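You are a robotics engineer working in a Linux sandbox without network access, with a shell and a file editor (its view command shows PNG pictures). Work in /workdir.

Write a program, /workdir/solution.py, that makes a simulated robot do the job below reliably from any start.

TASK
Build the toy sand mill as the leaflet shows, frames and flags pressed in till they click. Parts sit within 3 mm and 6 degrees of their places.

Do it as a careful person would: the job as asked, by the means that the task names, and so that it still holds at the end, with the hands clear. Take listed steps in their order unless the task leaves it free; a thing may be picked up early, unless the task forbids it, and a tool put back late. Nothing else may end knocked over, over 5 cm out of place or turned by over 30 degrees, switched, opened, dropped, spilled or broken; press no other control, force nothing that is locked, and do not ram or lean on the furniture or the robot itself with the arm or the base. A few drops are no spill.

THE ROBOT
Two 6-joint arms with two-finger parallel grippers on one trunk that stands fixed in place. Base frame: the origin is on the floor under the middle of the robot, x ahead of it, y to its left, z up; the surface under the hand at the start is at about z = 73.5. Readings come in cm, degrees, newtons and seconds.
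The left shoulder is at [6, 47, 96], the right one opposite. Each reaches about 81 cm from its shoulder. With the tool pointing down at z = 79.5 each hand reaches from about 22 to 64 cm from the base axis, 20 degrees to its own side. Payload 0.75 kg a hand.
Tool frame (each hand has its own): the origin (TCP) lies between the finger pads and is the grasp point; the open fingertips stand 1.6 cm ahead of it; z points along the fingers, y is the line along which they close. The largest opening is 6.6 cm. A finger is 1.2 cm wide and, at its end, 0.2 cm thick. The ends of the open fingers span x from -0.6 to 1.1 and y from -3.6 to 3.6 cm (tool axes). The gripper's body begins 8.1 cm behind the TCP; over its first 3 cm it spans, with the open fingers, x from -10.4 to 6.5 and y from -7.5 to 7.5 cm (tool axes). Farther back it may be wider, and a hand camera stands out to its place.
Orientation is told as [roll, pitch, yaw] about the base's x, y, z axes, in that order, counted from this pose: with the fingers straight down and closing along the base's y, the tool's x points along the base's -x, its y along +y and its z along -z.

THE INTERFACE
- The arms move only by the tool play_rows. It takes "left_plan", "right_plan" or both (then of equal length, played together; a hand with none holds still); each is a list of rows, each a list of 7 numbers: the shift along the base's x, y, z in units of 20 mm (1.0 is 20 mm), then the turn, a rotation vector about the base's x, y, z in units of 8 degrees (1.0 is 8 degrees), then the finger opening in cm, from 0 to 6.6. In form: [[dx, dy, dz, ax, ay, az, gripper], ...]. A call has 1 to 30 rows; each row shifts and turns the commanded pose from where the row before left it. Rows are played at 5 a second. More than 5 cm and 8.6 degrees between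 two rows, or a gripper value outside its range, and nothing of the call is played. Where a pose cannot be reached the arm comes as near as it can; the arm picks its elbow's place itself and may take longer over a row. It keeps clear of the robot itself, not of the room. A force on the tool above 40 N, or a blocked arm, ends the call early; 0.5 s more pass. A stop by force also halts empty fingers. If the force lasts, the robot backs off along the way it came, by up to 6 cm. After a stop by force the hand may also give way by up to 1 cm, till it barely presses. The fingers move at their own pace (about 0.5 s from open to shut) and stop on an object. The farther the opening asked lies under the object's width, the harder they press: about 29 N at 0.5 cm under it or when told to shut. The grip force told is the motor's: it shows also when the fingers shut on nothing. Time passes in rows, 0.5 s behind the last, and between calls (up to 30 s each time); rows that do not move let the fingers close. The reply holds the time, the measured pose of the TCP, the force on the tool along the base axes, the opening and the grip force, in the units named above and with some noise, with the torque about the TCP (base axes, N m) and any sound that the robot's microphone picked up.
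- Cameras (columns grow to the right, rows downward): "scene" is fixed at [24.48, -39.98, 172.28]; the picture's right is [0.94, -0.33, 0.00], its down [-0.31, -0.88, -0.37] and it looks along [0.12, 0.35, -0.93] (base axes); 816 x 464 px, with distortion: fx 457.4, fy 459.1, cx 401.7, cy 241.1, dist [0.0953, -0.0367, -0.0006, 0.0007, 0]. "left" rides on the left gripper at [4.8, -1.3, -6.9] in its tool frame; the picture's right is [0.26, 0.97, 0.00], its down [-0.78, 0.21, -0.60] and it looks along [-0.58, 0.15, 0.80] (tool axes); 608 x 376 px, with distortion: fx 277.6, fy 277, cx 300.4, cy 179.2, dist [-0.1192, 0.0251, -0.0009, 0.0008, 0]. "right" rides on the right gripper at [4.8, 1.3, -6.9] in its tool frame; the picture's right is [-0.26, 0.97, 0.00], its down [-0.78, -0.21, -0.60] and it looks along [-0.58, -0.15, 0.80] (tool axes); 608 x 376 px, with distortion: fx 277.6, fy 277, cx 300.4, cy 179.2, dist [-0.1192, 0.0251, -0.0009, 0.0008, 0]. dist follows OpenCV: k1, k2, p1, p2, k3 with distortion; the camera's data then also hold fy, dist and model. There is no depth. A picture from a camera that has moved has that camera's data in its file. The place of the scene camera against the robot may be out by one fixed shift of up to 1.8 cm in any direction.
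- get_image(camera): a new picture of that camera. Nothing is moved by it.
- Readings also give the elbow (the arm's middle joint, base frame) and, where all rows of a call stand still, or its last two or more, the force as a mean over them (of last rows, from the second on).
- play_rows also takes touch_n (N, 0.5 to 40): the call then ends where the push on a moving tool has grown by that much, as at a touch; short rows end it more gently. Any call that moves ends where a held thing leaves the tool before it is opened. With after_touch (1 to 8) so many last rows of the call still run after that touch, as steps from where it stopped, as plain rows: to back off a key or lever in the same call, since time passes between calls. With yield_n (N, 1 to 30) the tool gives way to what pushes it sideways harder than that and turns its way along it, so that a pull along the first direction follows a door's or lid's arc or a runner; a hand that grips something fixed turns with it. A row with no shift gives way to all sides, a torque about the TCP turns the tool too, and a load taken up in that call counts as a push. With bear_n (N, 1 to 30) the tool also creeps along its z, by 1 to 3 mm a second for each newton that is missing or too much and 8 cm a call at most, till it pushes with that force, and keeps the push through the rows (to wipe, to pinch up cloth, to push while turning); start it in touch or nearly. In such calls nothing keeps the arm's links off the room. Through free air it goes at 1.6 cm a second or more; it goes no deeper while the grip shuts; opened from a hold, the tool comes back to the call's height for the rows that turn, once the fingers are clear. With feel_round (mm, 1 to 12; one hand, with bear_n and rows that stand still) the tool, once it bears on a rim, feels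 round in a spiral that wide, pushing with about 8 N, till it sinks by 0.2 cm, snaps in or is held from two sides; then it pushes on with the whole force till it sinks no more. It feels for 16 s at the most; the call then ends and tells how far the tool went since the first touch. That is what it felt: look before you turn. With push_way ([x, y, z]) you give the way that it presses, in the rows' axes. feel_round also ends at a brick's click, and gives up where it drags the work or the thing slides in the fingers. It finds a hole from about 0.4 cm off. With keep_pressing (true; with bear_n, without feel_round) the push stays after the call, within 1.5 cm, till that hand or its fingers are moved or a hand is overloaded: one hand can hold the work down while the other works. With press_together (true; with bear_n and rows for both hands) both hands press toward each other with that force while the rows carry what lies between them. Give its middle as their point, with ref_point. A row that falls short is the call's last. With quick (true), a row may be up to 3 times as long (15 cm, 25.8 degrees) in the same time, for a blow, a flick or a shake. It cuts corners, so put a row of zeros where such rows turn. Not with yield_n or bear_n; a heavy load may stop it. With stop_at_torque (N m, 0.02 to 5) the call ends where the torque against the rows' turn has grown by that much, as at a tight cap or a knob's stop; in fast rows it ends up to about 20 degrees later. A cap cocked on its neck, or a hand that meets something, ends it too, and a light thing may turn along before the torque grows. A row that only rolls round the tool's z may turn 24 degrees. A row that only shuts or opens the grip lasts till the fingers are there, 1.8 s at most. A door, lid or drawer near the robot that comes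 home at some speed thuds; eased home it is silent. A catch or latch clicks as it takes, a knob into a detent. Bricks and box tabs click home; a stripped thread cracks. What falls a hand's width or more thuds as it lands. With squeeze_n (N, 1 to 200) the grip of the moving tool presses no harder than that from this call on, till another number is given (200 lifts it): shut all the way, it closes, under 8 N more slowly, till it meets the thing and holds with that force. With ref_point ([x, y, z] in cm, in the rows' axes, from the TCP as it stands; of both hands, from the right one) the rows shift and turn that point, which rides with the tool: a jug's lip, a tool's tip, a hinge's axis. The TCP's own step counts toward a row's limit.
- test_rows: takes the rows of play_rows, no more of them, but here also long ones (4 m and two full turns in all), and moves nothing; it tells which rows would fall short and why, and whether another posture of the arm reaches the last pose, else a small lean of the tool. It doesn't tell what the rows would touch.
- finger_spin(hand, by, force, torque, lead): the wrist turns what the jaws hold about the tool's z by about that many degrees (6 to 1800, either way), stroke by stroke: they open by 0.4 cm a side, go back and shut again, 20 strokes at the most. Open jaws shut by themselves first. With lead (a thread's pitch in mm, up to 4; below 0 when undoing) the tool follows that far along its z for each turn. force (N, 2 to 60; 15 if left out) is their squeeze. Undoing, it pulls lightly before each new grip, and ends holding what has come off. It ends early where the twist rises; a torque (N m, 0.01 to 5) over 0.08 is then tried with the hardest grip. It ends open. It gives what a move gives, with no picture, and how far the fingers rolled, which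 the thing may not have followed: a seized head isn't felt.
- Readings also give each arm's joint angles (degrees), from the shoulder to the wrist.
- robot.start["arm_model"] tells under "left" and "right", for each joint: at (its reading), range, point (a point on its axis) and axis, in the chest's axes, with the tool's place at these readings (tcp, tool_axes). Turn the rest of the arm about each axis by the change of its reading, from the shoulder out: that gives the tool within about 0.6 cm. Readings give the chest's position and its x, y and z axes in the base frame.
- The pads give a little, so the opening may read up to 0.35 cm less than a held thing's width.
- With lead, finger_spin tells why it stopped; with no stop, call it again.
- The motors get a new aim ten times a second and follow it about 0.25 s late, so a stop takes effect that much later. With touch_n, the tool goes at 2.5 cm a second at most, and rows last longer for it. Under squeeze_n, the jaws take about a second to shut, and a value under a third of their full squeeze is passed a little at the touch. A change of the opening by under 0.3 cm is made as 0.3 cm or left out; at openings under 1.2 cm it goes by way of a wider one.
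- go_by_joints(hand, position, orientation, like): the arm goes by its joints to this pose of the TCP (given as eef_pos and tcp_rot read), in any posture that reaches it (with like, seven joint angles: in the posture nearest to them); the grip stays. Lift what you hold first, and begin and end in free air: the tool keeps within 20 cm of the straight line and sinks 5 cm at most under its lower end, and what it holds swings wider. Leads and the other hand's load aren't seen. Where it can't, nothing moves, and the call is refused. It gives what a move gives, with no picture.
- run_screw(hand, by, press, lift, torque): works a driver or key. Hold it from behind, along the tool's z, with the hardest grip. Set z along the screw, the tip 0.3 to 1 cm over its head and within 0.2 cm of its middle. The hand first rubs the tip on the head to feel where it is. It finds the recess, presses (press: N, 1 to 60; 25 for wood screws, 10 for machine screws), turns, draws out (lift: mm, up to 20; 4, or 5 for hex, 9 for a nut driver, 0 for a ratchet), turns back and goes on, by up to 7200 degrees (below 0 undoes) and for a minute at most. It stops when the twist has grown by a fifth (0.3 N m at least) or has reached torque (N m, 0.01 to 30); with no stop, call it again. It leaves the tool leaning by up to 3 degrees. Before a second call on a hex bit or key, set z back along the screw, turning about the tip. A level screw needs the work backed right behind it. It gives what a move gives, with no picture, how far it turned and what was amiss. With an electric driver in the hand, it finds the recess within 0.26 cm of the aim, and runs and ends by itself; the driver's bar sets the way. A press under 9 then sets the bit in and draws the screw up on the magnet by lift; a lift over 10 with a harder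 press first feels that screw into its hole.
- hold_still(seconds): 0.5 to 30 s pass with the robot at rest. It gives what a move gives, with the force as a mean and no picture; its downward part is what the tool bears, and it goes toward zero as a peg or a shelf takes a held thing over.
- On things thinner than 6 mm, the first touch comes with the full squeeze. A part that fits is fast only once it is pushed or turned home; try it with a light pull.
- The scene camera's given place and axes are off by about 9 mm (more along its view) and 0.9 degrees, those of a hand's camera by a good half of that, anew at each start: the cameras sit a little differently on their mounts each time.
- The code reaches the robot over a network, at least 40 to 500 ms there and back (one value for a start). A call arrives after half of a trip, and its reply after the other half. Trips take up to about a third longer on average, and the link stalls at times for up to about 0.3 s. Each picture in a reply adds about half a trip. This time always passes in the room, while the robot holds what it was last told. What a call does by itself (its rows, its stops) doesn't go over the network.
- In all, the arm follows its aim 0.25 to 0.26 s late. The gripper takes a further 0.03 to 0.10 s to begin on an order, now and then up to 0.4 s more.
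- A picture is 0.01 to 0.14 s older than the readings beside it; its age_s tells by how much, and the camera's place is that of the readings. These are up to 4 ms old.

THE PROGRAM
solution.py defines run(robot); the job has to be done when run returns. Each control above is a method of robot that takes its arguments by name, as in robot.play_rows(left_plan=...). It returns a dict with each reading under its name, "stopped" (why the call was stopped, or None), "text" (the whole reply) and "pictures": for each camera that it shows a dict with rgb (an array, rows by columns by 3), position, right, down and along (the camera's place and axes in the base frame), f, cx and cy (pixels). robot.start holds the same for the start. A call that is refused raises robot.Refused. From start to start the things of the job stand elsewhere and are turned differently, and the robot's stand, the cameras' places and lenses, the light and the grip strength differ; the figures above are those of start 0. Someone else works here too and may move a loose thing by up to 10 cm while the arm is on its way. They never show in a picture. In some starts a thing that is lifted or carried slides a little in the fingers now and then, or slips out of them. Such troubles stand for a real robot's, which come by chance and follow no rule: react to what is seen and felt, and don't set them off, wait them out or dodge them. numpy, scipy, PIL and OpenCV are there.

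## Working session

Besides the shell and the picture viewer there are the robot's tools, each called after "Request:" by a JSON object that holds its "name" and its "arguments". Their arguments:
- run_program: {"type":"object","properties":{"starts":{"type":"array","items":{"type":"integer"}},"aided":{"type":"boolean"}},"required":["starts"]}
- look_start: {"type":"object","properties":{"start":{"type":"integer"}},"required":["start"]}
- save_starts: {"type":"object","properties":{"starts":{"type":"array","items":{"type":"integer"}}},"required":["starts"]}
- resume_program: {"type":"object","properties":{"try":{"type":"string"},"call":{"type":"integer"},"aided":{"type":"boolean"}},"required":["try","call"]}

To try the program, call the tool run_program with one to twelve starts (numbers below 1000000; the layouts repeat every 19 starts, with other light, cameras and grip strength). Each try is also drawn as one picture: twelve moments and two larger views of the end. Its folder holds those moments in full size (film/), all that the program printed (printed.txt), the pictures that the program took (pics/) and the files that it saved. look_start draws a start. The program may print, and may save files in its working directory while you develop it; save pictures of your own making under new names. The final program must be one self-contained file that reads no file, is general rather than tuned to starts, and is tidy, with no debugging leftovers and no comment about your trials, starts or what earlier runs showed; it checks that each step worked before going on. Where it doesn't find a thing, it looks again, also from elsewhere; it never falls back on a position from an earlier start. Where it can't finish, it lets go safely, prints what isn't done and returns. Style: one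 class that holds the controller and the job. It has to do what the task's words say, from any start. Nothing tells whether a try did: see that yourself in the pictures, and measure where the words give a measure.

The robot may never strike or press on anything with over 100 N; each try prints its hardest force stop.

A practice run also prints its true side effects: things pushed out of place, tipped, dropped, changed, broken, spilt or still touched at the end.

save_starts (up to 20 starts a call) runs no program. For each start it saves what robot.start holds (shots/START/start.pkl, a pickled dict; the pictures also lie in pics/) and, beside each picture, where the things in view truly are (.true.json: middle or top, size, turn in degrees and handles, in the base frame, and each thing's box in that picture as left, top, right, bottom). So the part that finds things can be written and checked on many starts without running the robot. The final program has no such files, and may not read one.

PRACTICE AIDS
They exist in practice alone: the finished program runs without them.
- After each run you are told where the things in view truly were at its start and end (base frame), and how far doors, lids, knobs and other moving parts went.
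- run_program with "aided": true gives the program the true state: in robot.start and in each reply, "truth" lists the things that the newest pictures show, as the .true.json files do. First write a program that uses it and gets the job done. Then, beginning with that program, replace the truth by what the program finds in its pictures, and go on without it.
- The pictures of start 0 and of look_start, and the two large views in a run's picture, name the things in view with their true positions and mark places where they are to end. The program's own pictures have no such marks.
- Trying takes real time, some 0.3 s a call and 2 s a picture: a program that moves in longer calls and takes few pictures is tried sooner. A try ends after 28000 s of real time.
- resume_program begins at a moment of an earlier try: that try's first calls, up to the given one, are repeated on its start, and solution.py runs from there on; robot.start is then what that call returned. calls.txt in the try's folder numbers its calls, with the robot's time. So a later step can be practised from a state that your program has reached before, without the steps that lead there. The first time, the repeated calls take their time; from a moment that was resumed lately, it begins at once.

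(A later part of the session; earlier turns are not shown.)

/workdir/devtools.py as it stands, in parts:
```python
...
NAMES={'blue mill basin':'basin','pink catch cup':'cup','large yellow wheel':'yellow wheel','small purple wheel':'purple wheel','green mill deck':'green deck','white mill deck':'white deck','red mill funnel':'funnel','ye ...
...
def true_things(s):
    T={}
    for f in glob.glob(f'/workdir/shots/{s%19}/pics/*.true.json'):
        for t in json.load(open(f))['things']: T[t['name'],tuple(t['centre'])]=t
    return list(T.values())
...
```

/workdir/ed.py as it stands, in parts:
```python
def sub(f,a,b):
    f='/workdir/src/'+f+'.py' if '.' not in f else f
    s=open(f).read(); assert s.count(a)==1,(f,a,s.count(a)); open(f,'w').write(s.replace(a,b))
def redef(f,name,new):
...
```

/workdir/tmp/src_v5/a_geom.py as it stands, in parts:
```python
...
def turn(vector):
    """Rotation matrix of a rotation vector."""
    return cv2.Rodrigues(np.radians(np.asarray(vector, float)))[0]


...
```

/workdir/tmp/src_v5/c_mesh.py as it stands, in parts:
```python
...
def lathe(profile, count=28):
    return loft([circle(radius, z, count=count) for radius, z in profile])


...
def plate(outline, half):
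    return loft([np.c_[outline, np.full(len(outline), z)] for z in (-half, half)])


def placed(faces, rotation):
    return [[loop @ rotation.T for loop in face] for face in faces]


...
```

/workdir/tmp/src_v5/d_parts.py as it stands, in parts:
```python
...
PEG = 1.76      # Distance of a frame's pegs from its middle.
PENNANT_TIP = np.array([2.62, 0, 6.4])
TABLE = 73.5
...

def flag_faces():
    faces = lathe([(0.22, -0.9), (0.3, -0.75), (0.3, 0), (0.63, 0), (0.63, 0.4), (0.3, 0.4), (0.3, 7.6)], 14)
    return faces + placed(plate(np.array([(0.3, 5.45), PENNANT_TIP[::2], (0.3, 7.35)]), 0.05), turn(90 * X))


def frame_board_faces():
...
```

```bash
cd /workdir && cat src/f_search.py; cat devwrap.py; cat build.sh; cat t_full.py; cat ed.py
```

```text
# ------------------------------------------------------------------------------------ search
# Parts are looked for in a plan of the table: columns go along x, rows along y.

CELL, PLAN_LEVEL, PLAN_CORNER, PLAN_SIZE = 0.2, TABLE + 1.2, np.array([10.0, -70.0]), (360, 680)
TABLE_TOP = np.array([[18.0, -64.0], [69.0, 58.0]])     # Where a part can lie within the arms' reach.


def cells_of(view, points):
    """Where in the plan the camera sees these points."""
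    rays = points - view.pose[:3, 3]
    flat = view.pose[:2, 3] + rays[:, :2] * (PLAN_LEVEL - view.pose[2, 3]) / np.minimum(rays[:, 2:], -1)
    return (flat - PLAN_CORNER) / CELL


def silhouette(view, shape, place, flatten, canvas):
    """Draws a mesh filled on the canvas; `flatten` takes its points there."""
    corners = np.round(16 * flatten(apply(place, shape.corners))).astype(np.int32)
    for face in np.flatnonzero(((apply(inv(place), view.pose[:3, 3]) - shape.anchors) * shape.normals).sum(1) > 0):
        cv2.fillPoly(canvas, [corners[shape.cuts[face]:shape.cuts[face + 1]]], 1, shift=4)
    return canvas


def cover(view, parts):
    """The pixels that these parts take."""
    canvas = np.zeros_like(view.blocked)
    for part in parts:
        if apply(inv(view.pose), middle_of(part))[2] > 3:
            silhouette(view, part.kind.mesh, place_of(part, view), lambda points: pixels_of(view, points), canvas)
    return canvas


def evidence(view, colour, others, level, pure=False):
    """The pixels that show a colour to this level, and those in which nothing else is in the way."""
    in_the_way = [other for other in others if other.kind.colour not in ("wood", "blue")]
    hidden = np.maximum(view.blocked, cv2.dilate(cover(view, in_the_way), np.ones((5, 5))))
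    if colour in ("wood", "blue"):
        hidden = np.max([hidden] + [colour_mask(view, plastic, True) for plastic in PLASTICS], 0)
    mask = soft(colour_mask(view, colour, pure) - level, 0.1)
    alike = cover(view, [other for other in others if other.kind.colour in ALIKE.get(colour, (colour,))])
    mask *= 1 - np.maximum(view.blocked, cv2.dilate(alike, np.ones((5, 5))))
    return mask, np.maximum(1 - hidden, mask)


def overlap(view, part, others):
    """How well a part's silhouette agrees with its colour in a view, and the share of it that is in sight."""
    shape, level = cover(view, [part]), 0.5
    if part.kind.colour == "white" and shape.any():
        level = max(0.8 * float(np.percentile(colour_mask(view, "white")[shape > 0], 60)), level)
    mask, free = evidence(view, part.kind.colour, others, level)
    both, around = (shape * mask).sum(), (cv2.dilate(shape, np.ones((11, 11))) * mask).sum()
    inside = in_picture(view, pixels_of(view, apply(place_of(part, view), part.kind.cloud[::5])), 0).mean()
    return both / ((shape * free).sum() + around - both + 1), inside * (shape * free).sum() / (shape.sum() + 1)


def resting_poses(its_kind, step):
    """Ways in which a part may lie on the table at x = y = 0, each with the number of its rest."""
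    for number, rest in enumerate(its_kind.rests):
        level = norm(rest) % 180 == 0
        yaws = range(0, 180 if level and its_kind.flips else 360, 360 if level and its_kind.axis is Z else step)
        for yaw in range(-24, 25, 6) if its_kind.colour == "wood" else yaws:
            rotation = turn(yaw * Z) @ turn(rest)
            yield number, pose((TABLE - (its_kind.mesh.corners @ rotation[2]).min()) * Z, rotation)


def patches(view, its_kind, others, region):
    """Patches of a kind's colour, each as the plan of the colour, the plan of what is in sight, and its cell.

    White is common in the room, so it is tried at many levels, and only patches with a hole count.
    """
    grid = np.stack(np.meshgrid(*(np.arange(2, size, 5) for size in PLAN_SIZE)), -1) * CELL + PLAN_CORNER
    pixels = pixels_of(view, np.dstack([grid, np.full(grid.shape[:2], PLAN_LEVEL)]))
    pixels = cv2.resize(pixels.astype(np.float32), PLAN_SIZE)
    size = np.prod(np.sort(its_kind.mesh.high - its_kind.mesh.low)[1:]) / CELL ** 2
    white = its_kind.colour == "white"
    least, most = (0.4 * size, 1.8 * size) if white else (0.08 * size, 4 * size)
    for level in np.arange(0.6, 1.4, 0.13).tolist() if white else (0.5,):
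        mask, free = (cv2.remap(image, pixels, None, cv2.INTER_LINEAR)
                      for image in evidence(view, its_kind.colour, others, level, True))
        _, labels, stats, middles = cv2.connectedComponentsWithStats((mask > 0.5).astype(np.uint8))
        areas = stats[:, cv2.CC_STAT_AREA]
        for label in np.flatnonzero((least < areas) & (areas < most)):
            spot = np.r_[middles[label] * CELL + PLAN_CORNER, PLAN_LEVEL]
            if (spot[:2] < region[0]).any() or (spot[:2] > region[1]).any() or angle(view.pose[:3, 3] - spot, Z) > 50:
                continue
            if white:
                contours = cv2.findContours((labels == label).astype(np.uint8), cv2.RETR_LIST, cv2.CHAIN_APPROX_SIMPLE)[0]
                if not any(1 < cv2.contourArea(contour) * CELL ** 2 < 7 for contour in contours):
                    continue
            yield mask, free, middles[label].round()


def guesses(view, its_kind, others, region):
    """Poses at which a part of this kind would explain a patch of its colour."""
    shape, half = its_kind.mesh, 22
    cells = max(0.68 * norm(shape.high - shape.low) / CELL / half, 1)     # Of the plan, to one of the template.
    for mask, free, cell in patches(view, its_kind, others, region):
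        spot = np.r_[cell * CELL + PLAN_CORNER, PLAN_LEVEL]
        window = np.c_[cells * np.eye(2), cell - 1.5 * half * cells]
        colour, sight = (cv2.warpAffine(image, window, (3 * half + 1,) * 2, flags=cv2.WARP_INVERSE_MAP | cv2.INTER_LINEAR)
                         for image in (mask, free))
        for rest, place in resting_poses(its_kind, 12):
            centre, ray = apply(place, shape.middle), view.pose[:3, 3] - spot
            place = moved(place, spot + ray * (centre[2] + 0.7 - spot[2]) / ray[2] - centre)
            form = silhouette(view, shape, place, lambda points: 3 * ((cells_of(view, points) - cell) / cells + half) + 1,
                              np.zeros((6 * half + 3,) * 2, np.float32))
            form = cv2.resize(form, (2 * half + 1,) * 2, interpolation=cv2.INTER_AREA)
            both, seen, around = (cv2.matchTemplate(image, template, cv2.TM_CCORR) for image, template in (
                (colour, form), (sight, form), (colour, cv2.dilate(form, np.ones((7, 7))))))
            _, merit, _, where = cv2.minMaxLoc(both / (0.8 * seen + 0.2 * form.sum() + around - both))
            place = moved(place, np.r_[(np.array(where) - half / 2) * cells * CELL, 0])
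            yield SimpleNamespace(merit=merit, pose=place, rest=rest, view=view)


def refine(part, views, others, reaches=(10, 6, 4, 3, 2)):
    """Fits a part that lies still to several views, as the last of them has it, and rates the fit."""
    views = [copy(view) for view in views]
    for view in views[:-1]:
        loosen(view, 0.12, 0.35)
    loosen(part, 1.0, 10)
    fit(views, [part], reaches, 2.5 if part.kind.grips else 5.0)
    agreement, in_sight = np.array([overlap(view, part, others) for view in views]).T
    part.merit = part.score * (agreement @ in_sight) / max(in_sight.sum(), 0.8)
    part.last_score = views[-1].score


def fit_held(part, view):
    """Finds how a part sits in the fingers.  It can slide, roll, and swing about the line along which they close."""
    pads, finds = pose(0.7 * FINGERTIP * Z), []
    swings = [pads @ pose(rotation=turn(by * Y)) @ inv(pads) @ part.pose for by in (0, -18, 18, -36, 36)]
    for start in swings + spins_of(part.kind, part.pose):
        find = thing(part.kind, start, part.base)
        loosen(find, (0.4, 0.15, 0.4), 8)
        fit([view], [find], (24, 16, 10, 6, 4, 3, 2))
        find.merit = (0.3 + find.score) * overlap(view, find, [])[0] - norm(offset(start, part.pose)[3:]) / 1000
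        finds.append(find)
        if find.score > 0.7 and find.merit > 0.6:
            break
    part.pose = max(finds, key=lambda each: each.merit).pose


def shift_to_fit(view, parts, point, reach):
    """The shift across a view, up to about `reach` cm at a point, that lays these parts best on their colours."""
    scale = apply(inv(view.pose), point)[2] / view.focal
    return view.pose[:3, :2] @ (scale * best_shift(view, visible_edges(view, parts), 2 * (reach / abs(scale[0]) // 2)))


def fit_site(views, base, group, part):
    """Fits a base, its group and a part near it.  The last view is trusted; the pose of one before it is not."""
    point, free, finds = middle_of(part), (*views, *group, part), []
    for view in views[:-1]:
        view.pose = moved(view.pose, -shift_to_fit(view, group, point, 2.2))
    starts, shift = [each.pose for each in free], shift_to_fit(views[-1], group, point, 1.4)
    for by in (0 * Z, shift) if norm(shift) > 0.25 else (0 * Z,):
        for each, start in zip(free, starts):
            each.pose = moved(start, by * any(each is other for other in (*views[:-1], base)))
        for view in views[:-1]:
            loosen(view, 0.4, 0.7)
        for each in group:
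            if each.seat is not None:
                loosen(each, (0.08, 0.08, 0.04), 0.7, nearest_twin(each.kind, each.seat, each.pose))
        loosen(base, (0.5, 0.5, 0.35), (0.6, 0.6, 4), pose((*base.pose[:2, 3], TABLE), turn(heading(base.pose[:, 0]) * Z)))
        loosen(part, 0.3, 5)
        fit(views, group + [part], (12, 7, 4, 3, 2, 1.5), 3.0)
        merit = sum(view.support * (1 + 0.7 * view.detail / max(view.score, 0.1)) for view in views)
        finds.append((merit, [(each.pose, each.score) for each in free]))
    for each, result in zip(free, max(finds, key=lambda find: find[0])[1]):
        each.pose, each.score = result


def search(views, its_kind, others, region=TABLE_TOP):
    """The best find of a part of this kind in these views, or None."""
    tried, finds = [], []
    options = [guess for view in views for guess in guesses(view, its_kind, others, region)]
    options.sort(key=lambda guess: -guess.merit)
    for guess in options:
        if guess.merit < max(0.35, options[0].merit - 0.25):
            break
        rivals = [misfit(its_kind, guess.pose, other.pose) for other in tried if other.rest == guess.rest]
        if len(rivals) > 2 or any(shift < 1.5 and rotation < 20 for shift, rotation in rivals):
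            continue
        tried.append(guess)
        part = thing(its_kind, guess.pose)
        refine(part, [guess.view], others, (24, 16) * (its_kind.colour in ("wood", "blue")) + (10, 6, 4, 3, 2))
        sights = sorted(((overlap(view, part, others)[1], k) for k, view in enumerate(views) if view is not guess.view))
        more = [views[k] for in_sight, k in sights[-3:] if in_sight > 0.5]
        if more:
            refine(part, more + [guess.view], others)
        finds.append((part, more + [guess.view]))
    return best_spin(*max(finds, key=lambda find: likelihood(find[0])), others) if finds else None


def best_spin(find, views, others):
    """A find, or a better one that is turned about its z."""
    spun = [thing(find.kind, place) for place in spins_of(find.kind, find.pose) if find.merit < 0.7]
    for each in spun:
        refine(each, views, others)
    return max([find] + [each for each in spun if each.merit > 1.1 * find.merit], key=lambda each: each.merit)


def likelihood(find):
    """For choosing between finds: inner edges count, and so do lying low and standing upright."""
    bottom = apply(find.pose, find.kind.mesh.corners)[:, 2].min() - TABLE
    afloat = np.clip(max(bottom - 2.0, -0.4 - bottom), 0, 1.5)
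    return find.merit * (1 + 0.7 * find.detail / max(find.score, 0.3)) * (1 + 0.1 * (find.pose[2, 2] > 0.9) - 0.2 * afloat)


def convincing(find):
    return find is not None and find.merit > 0.33 and find.detail > 0



class Rec:
    "records every call; pictures stay in pics/"
    def __init__(s,robot):
        s.r=robot; s.start=robot.start; s.Refused=robot.Refused; s.n=0; s.pics=0; s.f=open('rec.pkl','wb'); s.truth={}
        pickle.dump(('start',{},robot.start),s.f)
    def __getattr__(s,name):
        def call(**kw):
            o=getattr(s.r,name)(**kw); s.n+=1
            if name=='get_image': s.pics+=1; s.seen=o.get('truth',[])
            pickle.dump((name,kw,dict(o,pictures={c:{k:v for k,v in p.items() if k!='rgb'} for c,p in (o.get('pictures') or {}).items()})),s.f); s.f.flush()
            return o
        return call

import traceback,io
class KP(pickle.Pickler):
    def persistent_id(s,o):
        if isinstance(o,NS) and KINDS.get(getattr(o,'name',None)) is o: return o.name
class KU(pickle.Unpickler):
    def persistent_load(s,n): return KINDS[n]
LOG=None
def log(*a): print(*a,file=LOG or sys.stdout,flush=True)
def ps(p): return '%s %s'%(p[:3,3].round(2),turn_of(p).round(1))
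def ts(t): return '%s yaw%.0f tilt%.0f roll%.0f'%(t[:3,3].round(1),wrap(heading(t[:,1])-90),np.degrees(np.arctan2(-t[2,0],-t[2,2])),np.degrees(np.arcsin(t[2,1])))
_fit=fit; DEV=NS(b=None,f=None,n=0,quiet=0)
def fit(views,parts,*a):
    b=DEV.b; keep=b and not DEV.quiet and all(hasattr(v,'pic') for v in views)
    if keep:
        lite=[NS(**{k:x for k,x in vars(v).items() if k not in('image','hsv','masks','blocked','unsure','screens')}) for v in views]
        KP(DEV.f).dump((b.robot.n,lite,parts,a)); DEV.f.flush(); before=[x.pose for x in (parts[-1],parts[0],views[0])]
    _fit(views,parts,*a)
    if keep:
        p=parts[-1]; log('  fit#%d'%DEV.n,p.kind.name,'held' if p.base and p.base.hand else '','s%.2f n%d'%(p.score,p.support),offset(before[0],p.pose),*(('| base s%.2f'%parts[0].score,offset(before[1],parts[0].pose)) if len(parts)>1 else ()),'| views',np.array([v.score for v in views])); DEV.n+=1
_search=search
def search(*a):
    DEV.quiet+=1
    try: p=_search(*a)
    finally: DEV.quiet-=1
    if DEV.b and len(a[0])>1: log('  search',a[1].name,p and ('m%.2f d%.2f'%(p.merit,p.detail),middle_of(p),round(angle(p.pose[:3,2],Z))))
    return p
STD=('stops so far','time','left_','right_','chest','left joints','right joints')
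class Dev(MillBuilder):
    def __init__(s,robot):
        global LOG
        LOG=open('log.txt','w'); super().__init__(Rec(robot)); DEV.b=s; DEV.f=open('fits.pkl','wb'); s.k=0; s.notes=[]
    def at(s): return '[%d t%.0f cpu%.0f]'%(s.robot.n,s.reply['time'],time.process_time())
    def look(s,arm,picture=None):
        v=super().look(arm,picture)
        if picture is None: v.pic=s.robot.pics-1; v.widths={h:a.width for h,a in s.arms.items()}; v.first=v.pose
        return v
    def take_in(s,r):
        super().take_in(r); x=[l for l in r['text'].split('\n') if not l.startswith(STD)]
        if x and s.robot.n: log('  !!',s.at(),x)
    def save(s,tag):
        f=open('state_%s.pkl'%tag,'wb'); KP(f).dump({k:v for k,v in vars(s).items() if k!='robot'}); f.close()
    def plan(s,part,goal):
        s.save('plan%d'%s.robot.n); o=super().plan(part,goal)
        log(' plan',s.at(),part.kind.name,middle_of(part),o[0].hand,ts(o[2]),'w',o[1].width,'direct' if o[3] is goal else 'via '+ps(o[3].pose)); return o
    def play(s,arm,c):
        super().play(arm,c)
        if getattr(s,'trace',None): log('     at',apply(arm.pose,s.trace[1])-apply(*s.trace))
    def lower(s,arm,part,home):
        s.trace=(home,apply(part.pose,part.kind.foot))
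        try: o=super().lower(arm,part,home)
        finally: s.trace=None
        log('  lower',s.at(),o,offset(arm.pose,home)[3:])
        if not o: s.notes.append('%d:miss'%s.k)
        return o
    def press(s,*a):
        o=super().press(*a)
        if not o: s.notes.append('%d:noclick'%s.k)
        return o
    def sits(s,*a):
        o=super().sits(*a)
        if not o: s.report('redo')
        return o
    def report(s,x):
        log('MISHAP',s.at(),x); s.notes.append('%d:%s'%(s.k,x))
    def travel(s,arm,tool):
        super().travel(arm,tool); e=offset(arm.pose,tool); log('  travel',s.at(),arm.hand[0],ts(tool),'q',arm.q.round(),'err %.1f %.1f'%(norm(e[:3]),norm(e[3:])))
    def route(s,arm,tool):
        o=super().route(arm,tool)
        if not o[1]: log('   route not clear',arm.hand[0],ts(tool))
        return o
    def nudge(s,arm,*a):
        e=super().nudge(arm,*a); getattr(s,'trace',None) or log('    nudge',e); return e
    def push(s,arm,q,point,force,*a):
        super().push(arm,q,point,force,*a); log('   push',s.at(),force,offset(forward(arm.hand,q),arm.pose),s.reply[arm.hand+'_wrist_force'],'w',arm.width)
    def place(s,arm,part,site):
        try: return super().place(arm,part,site)
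        finally: log(' placed',s.at(),part.kind.name,misfit(part.kind,place_of(part),s.site_pose(site)),ps(part.pose),s.true(part.kind.name))
    def true(s,name):
        T=getattr(s.robot,'seen',[]); B=[t for t in T if 'basin' in t['name']]; P=[t for t in T if NAMES.get(t['name'])==name]
        if not B: return 'ABS '+' '.join('%s y%.0f t%d'%(t['centre'],t['yaw'],t['tilt']) for t in P)
        b=pose(np.array(B[0]['centre'])-.8*Z,turn(Z*B[0]['yaw']))
        return 'TRUE '+' '.join('%s y%.0f t%d'%(apply(inv(b),t['centre']),wrap(t['yaw']-B[0]['yaw']),t['tilt']) for t in P)+' basin %s %s'%(B[0]['centre'],B[0]['yaw'])
    def do_step(s,*a):
        s.save('step%d'%s.k); log('STEP',s.k,a[0].name,s.at())
        try: super().do_step(*a)
        except RuntimeError as e:
            if a[0].name not in ('flag','cup','yellow wheel','purple wheel'): raise
            s.report('GIVEN UP'); s.free_hands()
            for t in [t for t in s.things if t.kind is a[0] and t.seat is None][:1]: s.things=[x for x in s.things if x is not t]
        s.k+=1
    def set_basin(s):
        s.save('basin'); log('BASIN',s.at(),[a.bias for a in s.arms.values()]); super().set_basin()
#!/bin/bash
# build.sh [tail]: concatenates the sources; with a tail, a development version
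cd /workdir; cat $(ls src/*.py | LC_ALL=C sort) > solution.py
if [ -n "$1" ]; then cat devtools.py devwrap.py $1 >> solution.py; fi
python -c "import ast;ast.parse(open('solution.py').read())" && wc -l solution.py

def run(robot):
    cv2.setNumThreads(1); b=Dev(robot)
    try: b.build()
    except Exception: log(traceback.format_exc()); print('FAILED at step',b.k,traceback.format_exc().split('\n')[-2])
    log('END',b.at()); print(b.at(),'; '.join(b.notes)[:600])
def sub(f,a,b):
    f='/workdir/src/'+f+'.py' if '.' not in f else f
    s=open(f).read(); assert s.count(a)==1,(f,a,s.count(a)); open(f,'w').write(s.replace(a,b))
def redef(f,name,new):
    "replace a whole def (function or method) by new text"
    import re
    f='/workdir/src/'+f+'.py' if '.' not in f else f
    L=open(f).read().split('\n'); I=[i for i,l in enumerate(L) if re.match(r'( {4})?def '+name+r'\(',l)]; assert len(I)==1,(name,I)
    i=I[0]; ind=len(L[i])-len(L[i].lstrip()); j=i+1
    while j<len(L) and (not L[j].strip() or len(L[j])-len(L[j].lstrip())>ind): j+=1
    if new:
        while not L[j-1].strip(): j-=1
    open(f,'w').write('\n'.join(L[:i]+(new.strip('\n').split('\n') if new else [])+L[j:]))
```

```bash
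cd /workdir && sed -n 272,285p src/g_robot.py; cat tmp/vf.py; cat tmp/fl.sh; cat tmp/t21.py; cat dev.py | head -60; cat devtools.py
```

```text
        return (np.minimum(beside, centres[:, 2] - self.floor(centres) + 0.6) - radius - need).min()

    def route(self, arm, tool):
        """The lowest way to a pose over all that stands between: joint stops, and whether it is clear."""
        hand, tree, load = arm.hand, self.obstacles(), self.load_of(arm)
        other, width = self.arms[OTHER[hand]], max(arm.width, arm.opening)
        its_balls = arm_balls(other.hand, other.q, other.width)
        points = load and apply(load.pose, thinned(load.kind.cloud, 1.2))
        end, best = inverse(hand, tool), None
        if end is None:
            raise RuntimeError(f"the {hand} arm does not reach that far")
        for more in (None, 0, 3, 6, 10, 14, 19, 25):
            top = max(arm.pose[2, 3], tool[2, 3]) + (more or 0)
            stops = [inverse(hand, raised(hand, p, top - p[2, 3])) for p in (arm.pose, tool) if top > p[2, 3] + 0.5]
import sys; sys.path.insert(0,'/workdir')
from dev import *
exec(open('/workdir/devwrap.py').read())
class Refused(Exception): pass
import __main__; __main__.Refused=Refused
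class Run:
    def __init__(s,run):
        s.d=glob.glob(f'/workdir/runs/{run}')[0]; s.R=load(s.d); s.G=[r for r in s.R if r[0]=='get_image']; s.off=[]; s.f=open(s.d+'/fits.pkl','rb')
        try:
            while True: o=s.f.tell(); KU(s.f).load(); s.off.append(o)
        except Exception: pass
    def view(s,l):
        v=make_view(pic(s.G[l.pic]),l.arm.white,l.first)
        add_hands(v,l.arm.hand,dict(l.tools,**{l.arm.hand:l.first@inv(l.arm.mount)}),l.widths)
        vars(v).update(vars(l)); return v
    def fit(s,k):
        s.f.seek(s.off[k]); n,L,parts,a=KU(s.f).load(); return [s.view(l) for l in L],parts,a
    def state(s,tag):
        b=MillBuilder.__new__(MillBuilder); vars(b).update(KU(open(f'{s.d}/state_{tag}.pkl','rb')).load()); return b
if __name__=='__main__':
    ims=[]; size=int(os.environ.get('S',400)); cols=int(os.environ.get('C',4))
    for a in sys.argv[1:]:
        if '_' in a: r=Run(a); continue
        V,P,A=r.fit(int(a.strip('br')))
        if 'b' not in a: fit(V,P,*A); print(a,P[-1].kind.name,'%.2f'%P[-1].score,ps(place_of(P[-1],V[-1])))
        for v in V: ims.append(draw(v,P,size,None if os.environ.get('ALL') else [P[-1]],a+v.arm.hand[0],int(os.environ.get('PAD',15)),raw='r' in a))
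    sheet(ims,min(cols,len(ims)))
#!/bin/bash
# fl.sh RUN fromstep tostep pattern
sed -n "/^STEP $2 /,/^STEP $3 /p" /workdir/runs/$1/log.txt | grep -E "${4:-^ plan|MISHAP|placed|STEP|lower}" | sed 's/; the commanded pose.*//; s/ basin \[.*//; s/  */ /g' | cut -c1-${W:-190}
import sys; sys.path.insert(0,'/workdir/tmp')
from vf import *
for a in sys.argv[1:]:
    run,tag=a.split(':'); r=Run(run); s=r.state('plan'+tag)
    for t in s.things: t.lost=False
    s.bad_poses=[]
    flags=[t for t in s.things if t.kind.name=='flag']; part=[t for t in flags if t.seat is None][0]
    goal=s.site(pose((SPAN if all(t.seat is None for t in flags) else -SPAN,0,17.8)),s.basin,[t for t in s.things if t.kind.name=='white deck'])
    print(a,middle_of(part),part.pose[:3,2].round(2),part.pose[:3,0].round(2))
    for n in range(4):
        attach(part,None); t0=time.time()
        try: arm,hold,tool,site=s.plan(part,goal)
        except RuntimeError as e: print('   ',e); break
        dt=time.time()-t0
        key=(arm.hand,[g is hold for g in part.kind.grips].index(True)); e=s.site_holds(part,site)[key]; a=s.holds(part,s.grounded(part),dict.fromkeys(SIDE, [2.5 * Z]),SLACK).get(key)
        print('   ',arm.hand[0],ts(tool),'c%.1f'%(a.cost if a else -1),inverse(arm.hand,tool).round(),'->',ts(e.tool),'c%.1f'%e.cost,'' if site is goal else 'VIA','%.1fs'%dt,'h%.1f'%(hold.tool@pose(1.35*Z))[2,3],flush=True)
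        part.base,part.pose=site.base,site.pose
        if site is goal: break
import glob,pickle,json,sys,time,os
for _f in sorted(glob.glob('/workdir/src/*.py')): exec(compile(open(_f).read(),_f,'exec'))
exec(open('/workdir/devtools.py').read())
import glob,pickle,json,sys,time,os
np.set_printoptions(suppress=True,precision=2,linewidth=200)
NS=SimpleNamespace
NAMES={'blue mill basin':'basin','pink catch cup':'cup','large yellow wheel':'yellow wheel','small purple wheel':'purple wheel','green mill deck':'green deck','white mill deck':'white deck','red mill funnel':'funnel','yellow mill sieve':'sieve','tall red frame':'red frame','short orange frame':'orange frame','green flag':'flag','frame board':'frame board','wheel board':'wheel board'}
def draw(view,parts,size=380,focus=None,label='',pad=12,block=False,raw=False):
    E=visible_edges(view,parts,2.0)
    P=[pixels_of(view,apply(place_of(e.part,view),e.points)) for e in E]
    F=np.vstack([p for p,e in zip(P,E) if focus is None or any(e.part is f for f in focus)]+[np.zeros((0,2))])
    if not len(F): F=np.array([[0,0],view.size])
    c=(F.min(0)+F.max(0))/2; h=(F.max(0)-F.min(0)).max()/2+pad; s=-size/2/h
    im=(np.clip(view.image[...,::-1]*.85,0,1)**.8*255).astype(np.uint8)
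    if block: im[...,0]=np.minimum(im[...,0]+90*view.blocked,255)
    im=cv2.warpAffine(im,np.array([[s,0,size/2-c[0]*s],[0,s,size/2-c[1]*s]]),(size,size),flags=cv2.INTER_CUBIC)
    for p,e in zip(P,[] if raw else E):
        for q,o in zip((p-c)*s+size/2,e.outline):
            cv2.circle(im,(int(q[0]*8),int(q[1]*8)),4,(255,255,0) if o else ((255,255,255) if e.part.kind.colour!='white' else (0,0,255)),-1,cv2.LINE_AA,3)
    cv2.putText(im,label,(4,14),0,0.45,(0,0,0),3); cv2.putText(im,label,(4,14),0,0.45,(0,255,255),1)
    return im
def sheet(ims,cols,name='/workdir/tmp/m.png'):
    ims=list(ims)
    while len(ims)%cols: ims.append(ims[0]*0)
    cv2.imwrite(name,np.vstack([np.hstack(ims[i:i+cols]) for i in range(0,len(ims),cols)]))
def true_things(s):
    T={}
    for f in glob.glob(f'/workdir/shots/{s%19}/pics/*.true.json'):
        for t in json.load(open(f))['things']: T[t['name'],tuple(t['centre'])]=t
    return list(T.values())
def load(run):
    "recorded calls of a run, with the pictures' file names put in"
    d=run if '/' in run else glob.glob(f'/workdir/runs/{run}')[0]; R=[]; f=open(d+'/rec.pkl','rb')
    try:
        while True: R.append(pickle.load(f))
    except Exception: pass
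    F=sorted(glob.glob(d+'/pics/*.png'),key=lambda n:int(os.path.basename(n).split('_')[0])); G=[r for r in R if r[0]=='get_image']
    for r,n in zip(G,F[len(F)-len(G):]):
        assert r[1]['camera'] in n; r[2]['pictures'][r[1]['camera']]['file']=n
    return R
def pic(r):
    p=r[2]['pictures'][r[1]['camera']]; return dict(p,rgb=cv2.imread(p['file'])[...,::-1].copy())
```

```bash
cd /workdir && cat tmp/miss.py tmp/spin.py tmp/pushes.py tmp/picks.py; ls tmp; ls runs
```

```text
import sys,re; sys.path.insert(0,'/workdir')
from dev import *
for d in sorted(glob.glob(f'/workdir/runs/{sys.argv[1]}*')):
    R=load(d); ats=[]; step=None
    for l in open(d+'/log.txt'):
        if l.startswith('STEP'): step=int(l.split()[1])
        if l.startswith(' plan'): direct='direct' in l; plan=re.search(r'tilt\S+',l).group(0)
        if l.startswith('  travel') and ' r [' in l: tr=re.search(r'yaw\S+ tilt\S+',l).group(0)
        if l.startswith('     at'): ats.append(np.array(l.split('[')[1].split(']')[0].split(),float))
        m=re.match(r'  lower \[(\d+).*\] (True|False)',l)
        if m:
            if step in (9,10) and direct:
                n=int(m.group(1)); out=[]
                for k,a in zip(range(n-len(ats)+1,n+1),ats):
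                    if a[2]<0.8: continue
                    T=R[k][2]['truth']; D=[t for t in T if 'white' in t['name']][0]; p=np.array(R[k][2]['right_eef_pos']); F=min((t for t in T if 'flag' in t['name']),key=lambda t:norm(t['centre']-p))
                    foot=np.array(F['centre'])-turn(Z*F['yaw'])@(1.0,0,3.4); ax=turn(Z*D['yaw'])[:,0]
                    e=min((foot-(np.array(D['centre'])+.6*Z+s*4.2*ax) for s in (1,-1)),key=norm); out.append(e-a)
                print(d.split('start')[1].rjust(3),step,tr.ljust(16),m.group(2)[0],'true-believed',np.mean(out,0),'at',' '.join('(%.0f %.0f %.0f)'%tuple(100*a) for a in ats))
            ats=[]
import sys,re; sys.path.insert(0,'/workdir/tmp')
from vf import *
def spin(a,b):
    return heading((inv(a)@pose(rotation=turn(swing(b[:3,2],a[:3,2])))@b)[:,0])
for d in sorted(glob.glob(f'/workdir/runs/{sys.argv[1]}*')):
    r=None; first=None
    for l in open(d+'/log.txt'):
        if l.startswith('STEP'): step=int(l.split()[1])
        if l.startswith(' plan'): plan=re.search(r'yaw\S+ tilt\S+ roll\S+',l).group(0); first=None; z=float(l.split('[')[2].split(']')[0].split()[2])
        m=re.match(r'\s+fit#(\d+) flag held',l)
        if m: last=int(m.group(1)); first=first or last
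        m=re.match(r' placed \[(\d+).* flag .* 17\.[789]',l)
        if m:
            r=r or Run(os.path.basename(d)); a=r.fit(first)[1][-1].pose; V,P,A=r.fit(last); fit(V,P,*A); b=P[-1].pose
            T=r.R[int(m.group(1))][2]['truth']; T=[t for k in range(-4,1) for t in r.R[int(m.group(1))+k][2]['truth']]; B=[t for t in T if 'basin' in t['name']][-1]; F=min((t for t in T[::-1] if 'flag' in t['name']),key=lambda t:round(norm(t['centre']-middle_of(P[-1]))))
            e=wrap(F['yaw']-B['yaw'])
            print(d[-12:],step,'stand' if z>77 else 'lying',plan.ljust(24),'true err %.0f'%e,'corr %.1f'%spin(a,b),'prior alone %.1f'%(e+spin(a,b)))
import sys,re; sys.path.insert(0,'/workdir')
from dev import *
for d in sorted(glob.glob(f'/workdir/runs/{sys.argv[1]}*')):
    R=load(d); step=None; row=[]; heard=''
    for l in open(d+'/log.txt'):
        if l.startswith('STEP'): step=int(l.split()[1])
        if 'heard' in l: heard=re.search('heard: ([^\']*)',l).group(1).replace('snap','S').replace('pop','POP')
        m=re.match(r'\s+push \[(\d+).*?\] \[(.*?)\] \[(.*?)\]',l)
        if m:
            n=int(m.group(1)); hand='left' if 'left_plan' in R[n][1] else 'right'; p=np.array(R[n][2][hand+'_eef_pos']); r=unit((p-SHOULDER[hand])*(1,1,0))
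            f=np.array(m.group(2).split(),float); o=np.array(m.group(3).split(),float)[:3]
            row.append('%2.0f:%3.0f %3.0f %3.0f%s'%(-f[2],100*o@r,100*o@np.cross(Z,r),100*o[2],heard))
            if f[2]==0:
                if step>=int(sys.argv[2]): print(d.split('start')[1].rjust(3),step,hand[0],'r%.0f'%norm((p-SHOULDER[hand])[:2]),' | '.join(row))
                row=[]
        if 'heard' not in l: heard=''
import sys,re; sys.path.insert(0,'/workdir/tmp')
from vf import *
def picks(pat,name='flag'):
    for d in sorted(glob.glob(f'/workdir/runs/{pat}*')):
        plan=None
        for l in open(d+'/log.txt'):
            if l.startswith(' plan'): plan=re.search(r'yaw\S+ tilt\S+ roll\S+',l).group(0) if f'] {name} [' in l else None
            m=re.match(r'\s+fit#(\d+) %s held'%name,l)
            if m and plan: yield os.path.basename(d),int(m.group(1)),plan; plan=None
if __name__=='__main__':
    ims=[]; last=None
    for d,k,plan in picks(sys.argv[1]):
        if d!=last: r=Run(d); last=d
        V,P,A=r.fit(k); v=V[0]
        im=(np.clip(v.image[...,::-1],0,1)**.6*255).astype(np.uint8).copy()
        v.unsure*=0; v.screens=[]
        for e in visible_edges(v,P,3.0):
            for q in pixels_of(v,apply(place_of(e.part,v),e.points)): cv2.circle(im,(int(q[0]),int(q[1])),1,(0,0,255),-1)
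        im=cv2.resize(im[26:376,150:450],(222,259),interpolation=cv2.INTER_AREA); t=d[9:]+' #%d '%k+plan.split(' ',1)[1]
        cv2.putText(im,t,(4,14),0,0.45,(0,0,0),3); cv2.putText(im,t,(4,14),0,0.45,(0,255,255),1); ims.append(im)
    print(len(ims)); sheet(ims,8)
P.pkl
a.py
b1.py
b2.py
cal.py
col.py
cr2.py
crop.py
d1.py
d2.py
dim.py
dry.txt
e1.py
e2.py
e20.py
e21.py
e22.py
e3.py
e4.py
e5.py
e6.py
e7.py
edge.py
f.py
f15.py
fh.py
fing.pkl
fl.sh
gd.py
gd1.pkl
gd2.pkl
gd3.py
id.py
id2.py
id3.py
init.pkl
init.py
ins.py
j1.py
j2.py
j3.py
j4.py
j5.py
j6.py
jd.pkl
jd.py
jq.py
jt.py
jt2.py
lay.png
lay.py
m.png
m1.png
miss.py
mont.py
ms.py
mv.py
names.py
o1
o1.txt
o2
o2.txt
ov.py
ov0.png
ov1.png
path.py
pf2.py
pfit.py
picks.py
pj.py
pl.py
plot.py
poses.pkl
pushes.py
raw.py
rel.py
room.py
rq.py
rq2.py
rq3.py
s_009_start10.pkl
s_009_start14.pkl
s_009_start15.pkl
s_009_start4.pkl
s_009_start5.pkl
s_009_start9.pkl
s_010_start0.pkl
s_010_start10.pkl
s_010_start4.pkl
spin.py
src_v1
src_v2
src_v3
src_v4
src_v5
t1.py
t2.py
t20.py
t21.py
t22.py
t3.py
t4.py
t5.py
t6.py
t7.py
t8.py
t9.py
top.py
tr.py
vf.py
002_start1
003_start0
004_start14
004_start6
005_start14
006_start1
006_start2
007_start14
008_start14
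009_start10
009_start14
009_start15
009_start4
009_start5
009_start9
010_start0
010_start10
010_start4
011_start0
012_start0
013_start0
014_start0
014_start15
014_start16
014_start4
014_start5
014_start9
015_start4
016_start23
016_start4
016_start42
016_start61
017_start23
017_start4
017_start42
017_start61
018_start1
018_start13
018_start14
018_start17
018_start3
018_start8
019_start11
019_start12
019_start20
019_start21
019_start22
019_start25
019_start27
019_start7
```

```bash
cd /workdir && ls runs/019_start27 | head -80 | tr '\n' ' '; ls runs/019_start27/film; python - <<'E'
from ed import *
sub('d_parts','PENNANT_TIP = np.array([2.62, 0, 6.4])','PENNANT_TIP = np.array([2.54, 0, 6.44])')
redef('d_parts','flag_faces','''
def flag_faces():
    faces = lathe([(0.22, -0.9), (0.29, -0.75), (0.29, 0), (0.63, 0), (0.63, 0.3), (0.29, 0.3), (0.29, 7.53)], 14)
    return faces + placed(plate(np.array([(0.29, 5.46), PENNANT_TIP[::2], (0.29, 7.35)]), 0.1), turn(90 * X))
''')
E
python tmp/picks.py 019
```

```text
calls.txt film film.png fits.pkl log.txt pics printed.txt rec.pkl solution.py state_basin.pkl state_plan122.pkl state_plan153.pkl state_plan194.pkl state_plan227.pkl state_plan259.pkl state_plan28.pkl state_plan291.pkl state_plan333.pkl state_plan368.pkl state_plan390.pkl state_plan421.pkl state_plan467.pkl state_plan53.pkl state_plan566.pkl state_plan593.pkl state_plan604.pkl state_plan626.pkl state_plan657.pkl state_plan706.pkl state_plan708.pkl state_plan747.pkl state_plan88.pkl state_step0.pkl state_step1.pkl state_step10.pkl state_step11.pkl state_step12.pkl state_step2.pkl state_step3.pkl state_step4.pkl state_step5.pkl state_step6.pkl state_step7.pkl state_step8.pkl state_step9.pkl 00_0s.png
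01_69s.png
02_97s.png
03_141s.png
04_200s.png
05_281s.png
06_359s.png
07_501s.png
08_717s.png
09_971s.png
10_1079s.png
11_1247s.png
39
```

View /workdir/tmp/m.png

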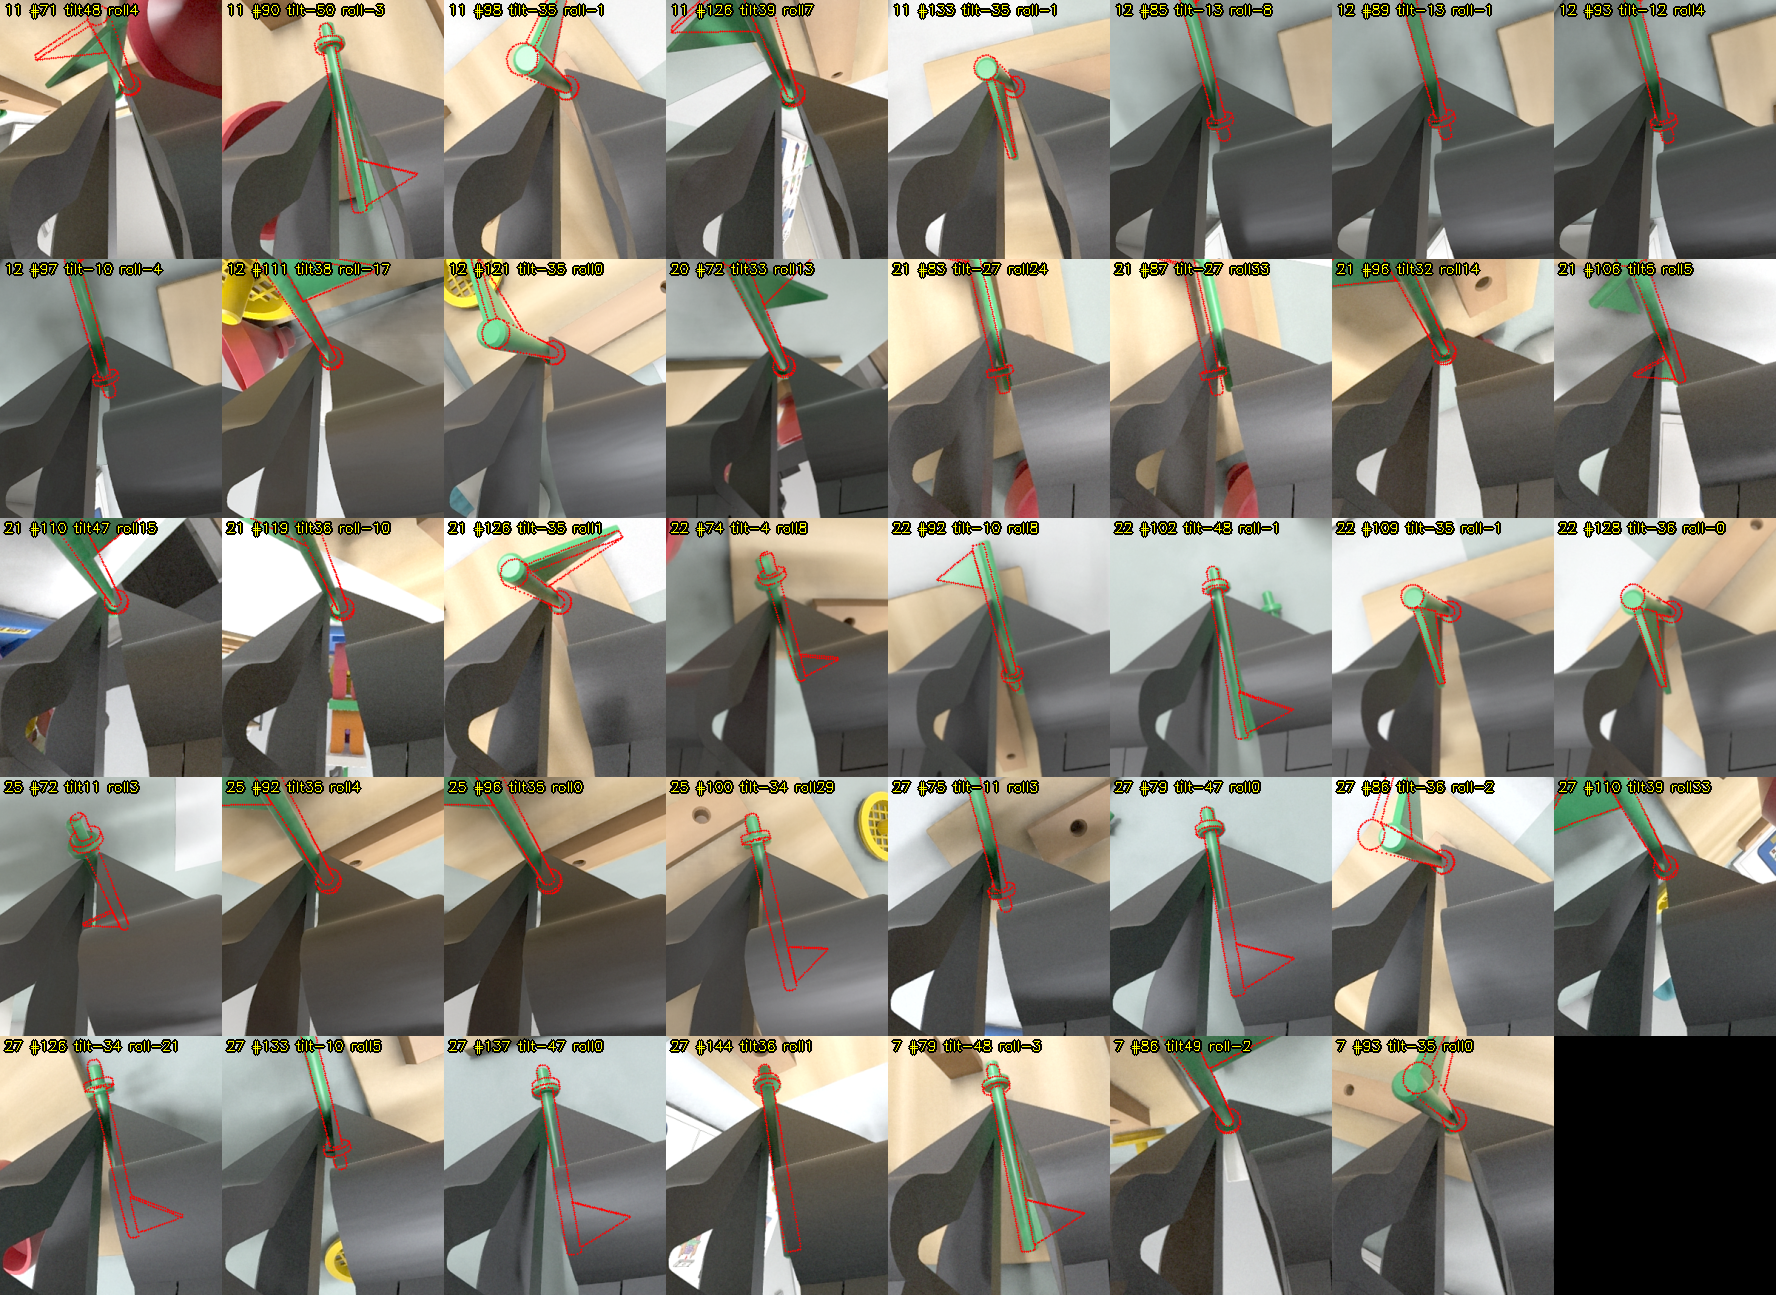

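```bash
cd /workdir && cat tmp/room.py | head -40; python - <<'E'
from dev import *
for s in range(19):
    T=true_things(s); B=[t for t in T if 'board' in t['name']]
    c=np.mean([t['centre'] for t in B],0)
    print(s,c[:2].round(0),[(t['name'][:9],*(np.array(t['centre'])-c)[:2].round(0).astype(int).tolist(),round(t['yaw']),t.get('tilt'),) for t in T if t['name'] not in NAMES or 'flag' in t['name']])
print([t for t in true_things(0) if t['name'] not in NAMES])
E
```

```text
import sys; sys.path.insert(0,'/workdir')
from dev import *
ims=[]
for s in range(19):
    T=true_things(s); B={t['name']:np.array(t['centre']) for t in T if 'board' in t['name']}
    c=np.mean([B.get('wheel board'),B.get('frame board',B['wheel board']+(0,51,0))],0)
    print(s,c[:2],{k[0]:v[:2] for k,v in B.items()},[(t['name'],(np.array(t['centre'])-c*(1,1,0)).round(1).tolist(),t.get('size')) for t in T if t['name'] not in NAMES],'flags',[((np.array(t['centre'])-c)[:2].round().tolist()) for t in T if 'flag' in t['name']])
    if s not in (0,1,2,3,6,7,11,12): continue
    st=pickle.load(open(f'shots/{s}/start.pkl','rb')); p=st['pictures']['scene']
    v=make_view(p,white_of(p['rgb']),MillBuilder.told_camera(p))
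    xs=c[0]+np.arange(55,-30,-.25); ys=c[1]+np.arange(85,-90,-.25)
    Yg,Xg=np.meshgrid(ys,xs); g=np.dstack([Xg,Yg,np.full(Xg.shape,TABLE)])
    px=pixels_of(v,g).astype(np.float32)
    im=cv2.remap(p['rgb'][...,::-1].copy(),px,None,cv2.INTER_LINEAR)
    for x in range(-20,55,10):
        for y in range(-80,81,10): cv2.circle(im,(4*(85-y),4*(55-x)),3 if x==0 or y==0 else 1,(0,0,255),-1)
    cv2.putText(im,f'{s} {c[:2]}',(4,14),0,.5,(0,0,255),2); ims.append(im)
sheet(ims,2)
0 [44. -7.] [('green fla', 14, -29, 7, 93), ('green fla', -1, -37, 34, 83)]
1 [49. -7.] [('green fla', 15, -25, -176, 93), ('green fla', -1, -43, -139, 93)]
2 [42. -8.] [('green fla', 14, -15, 36, 90), ('green fla', 8, -28, -172, 93)]
3 [44.  3.] [('green fla', 11, -16, -178, 94), ('green fla', 9, -33, 108, 93)]
4 [45. -8.] [('green fla', 18, -28, 174, 93), ('green fla', 10, -31, -91, 0)]
5 [ 37. -13.] [('green fla', 15, -33, 7, 93), ('green fla', 13, -38, 3, 90)]
6 [39. -2.] [('green fla', 23, -29, -88, 93), ('green fla', 4, -30, -108, 93)]
7 [ 39. -12.] [('green fla', 17, -27, 5, 93), ('green fla', 4, -31, 3, 93)]
8 [49. -1.] [('green fla', 13, -17, 75, 94), ('green fla', -8, -40, -101, 93)]
9 [44. -7.] [('green fla', 14, -25, 167, 74), ('green fla', -6, -41, -112, 73)]
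10 [39.  3.] [('green fla', 16, -32, 117, 83), ('green fla', -4, -30, 37, 93)]
11 [44.  3.] [('green fla', 14, -29, -6, 93), ('green fla', 3, -34, 5, 93)]
12 [39. -2.] [('green fla', 17, -37, 175, 93), ('green fla', 5, -36, -11, 90)]
13 [44.  3.] [('green fla', 15, -17, 114, 76), ('green fla', -1, -31, -41, 93)]
14 [43. -3.] [('green fla', 22, -19, -88, 93), ('green fla', -2, -30, -86, 93)]
15 [44. -2.] [('green fla', 19, -23, 33, 93), ('green fla', 1, -33, -112, 93)]
16 [44. -1.] [('green fla', 18, -38, 176, 93), ('green fla', 2, -30, -117, 93)]
17 [44.  3.] [('green fla', 18, -25, -145, 93), ('green fla', 11, -38, -55, 82)]
18 [39. -1.] [('green fla', 18, -36, -166, 93), ('green fla', 7, -31, 172, 93)]
[]
```

```bash
cd /workdir && python tmp/miss.py 019 | cut -c1-200; python tmp/pushes.py 019 9 | cut -c1-200
```

```text
 11 9 yaw161 tilt-36   F true-believed [-0.03 -0.24 -0.07] at (5 6 107) (6 7 98) (9 7 96)
 11 9 yaw161 tilt-36   F true-believed [-0.05 -0.21 -0.06] at (-0 4 107) (6 -0 96) (10 5 96)
 11 9 yaw161 tilt-36   F true-believed [ 0.2  -0.25 -0.08] at (1 3 109) (2 10 122) (3 7 122) (4 7 93) (8 15 93)
 11 9 yaw161 tilt-36   T true-believed [-0.27 -0.35 -0.15] at (-0 22 123) (-3 9 129) (-1 -6 117) (5 18 92) (2 17 53) (2 18 25)
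 11 10 yaw-70 tilt-35   T true-believed [-0.05  0.01 -0.05] at (-5 0 115) (6 4 77) (-2 0 41) (2 8 16)
 12 10 yaw-62 tilt-35   T true-believed [ 0.03 -0.01 -0.04] at (4 2 105) (6 0 83) (6 3 39) (6 4 15)
 20 9 yaw147 tilt-61   F true-believed [0.02 0.26 0.01] at (11 5 117) (9 11 113) (8 14 118) (1 4 113) (2 9 87) (7 10 86)
 20 9 yaw147 tilt-61   T true-believed [0.03 0.16 0.04] at (-10 -8 114) (-10 -7 114) (-7 -1 114) (-7 -7 81) (0 -5 46) (8 6 18)
 21 9 yaw-152 tilt-44  F true-believed [ 0.04 -0.06 -0.11] at (1 4 105) (14 6 101) (24 16 98)
 21 9 yaw-152 tilt-44  T true-believed [ 0.12 -0.   -0.14] at (-9 11 114) (13 9 131) (7 -7 113) (-11 -9 106) (-4 10 95) (-9 12 48) (-9 10 25)
 21 10 yaw-153 tilt-36  F true-believed [ 0.02 -0.12 -0.  ] at (-10 -8 106) (2 -7 122) (8 -7 86) (12 10 86)
 21 10 yaw-153 tilt-36  T true-believed [ 0.04 -0.12 -0.  ] at (-1 -10 97) (2 -9 115) (-3 6 129) (-5 -0 75) (-5 17 34) (-7 3 7)
 21 10 yaw-153 tilt-36  T true-believed [-0.   -0.27 -0.81] at (-0 -13 101) (3 -1 108) (4 5 83) (4 4 74) (2 28 45)
 22 10 yaw-46 tilt-36   T true-believed [ 0.01  0.16 -0.33] at (-8 9 128) (1 -2 117) (-1 -3 49) (2 0 48) (1 12 45)
 25 10 yaw-19 tilt33    T true-believed [  5.16 -24.44 -19.91] at (-10 2 118) (-9 4 119) (-2 8 123) (-2 -1 93) (3 -2 59) (12 15 19)
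 25 10 yaw-21 tilt33    T true-believed [  5.45 -24.36 -19.87] at (0 1 120) (15 12 94) (1 -4 50) (1 4 15)
 25 10 yaw76 tilt63     T true-believed [-0.07  0.01 -0.06] at (7 -12 119) (-5 -7 112) (2 -13 63) (7 -10 30) (13 -0 12)
 27 9 yaw146 tilt-34   F true-believed [-0.03  0.18  0.06] at (8 1 112) (14 -1 82) (18 2 80) (21 8 82)
 27 9 yaw146 tilt-34   T true-believed [0.04 0.15 0.01] at (-0 -6 110) (3 -1 98) (-5 -16 30) (-4 -11 10)
 27 10 yaw-28 tilt39    F true-believed [-0.26  0.24  0.02] at (-3 22 126) (-14 6 124) (-14 8 130) (-14 8 130) (-7 17 90) (-6 18 90)
 27 10 yaw-28 tilt39    T true-believed [-0.13  0.11 -0.04] at (-2 3 118) (1 2 121) (2 7 104) (-6 -6 39) (-5 4 24)
  7 9 yaw37 tilt44     T true-believed [ 0.04  0.14 -0.05] at (9 5 115) (-9 -6 96) (5 -1 114) (2 1 74) (2 -1 35) (10 3 16)
  7 10 yaw-21 tilt-35   T true-believed [-0.08  0.11 -0.22] at (17 -6 112) (15 -3 115) (3 -11 126) (13 -7 139) (3 -16 80) (6 -11 52) (2 -12 28)
 11 9 r r55  4:  8   1  18 |  8:  4  -1  17 | 12:  8   1   8S | -0:  1   1   2
 11 10 r r56  4:  4   0  12 |  8:  0  -1  11 | 12: -6   0   1S | -0: -6   0   5
 12 10 r r51  4:  4  -0  12 |  8:  3  -1  11 | 12: -4  -0   2S | -0:  0   3   1
 20 9 r r51  4: -5  -5   3 |  8: -3  -8  -0 | 12:  1 -10 -11POP, S | 16: -5 -12 -12S | -0: -0   5   6
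 21 9 r r49  4:  2  -1  16 |  8:  0   0  11 | 12: -4   3   5S | -0:  3   1   9
 21 10 r r50  4: -1   2   5 |  8: -7   5   1 | 12:-12   8  -3POP | 16:-24  15 -21S, POP | -0:  2  -5   3S
 22 10 r r57  4:  1  -3  40 |  8: -1  -3  36 | 12: -2  -3  26S | -0: -5  -3  25
 25 10 r r50  4: -2  -1   7 |  8: -2  -6   5 | 12:-12  -4 -10S | -0:  2   1   4
 27 9 r r53  4: -2  -2   6 |  8: -5  -1   4 | 12: -4  -1  -6S | -0: -1   0   5
 27 10 r r54  4:  1   4  13 |  8:  2   5  12 | 12:  1   5  -2S | -0: -2  -0   7
  7 9 r r48  4: -1   1  13 |  8: -9   4   3S | -0:  2  -1   2
  7 10 r r47  4: -1  -2  23 |  8: -3  -3  22 | 12: -1  -4  12S | -0: -5  -1   4
```

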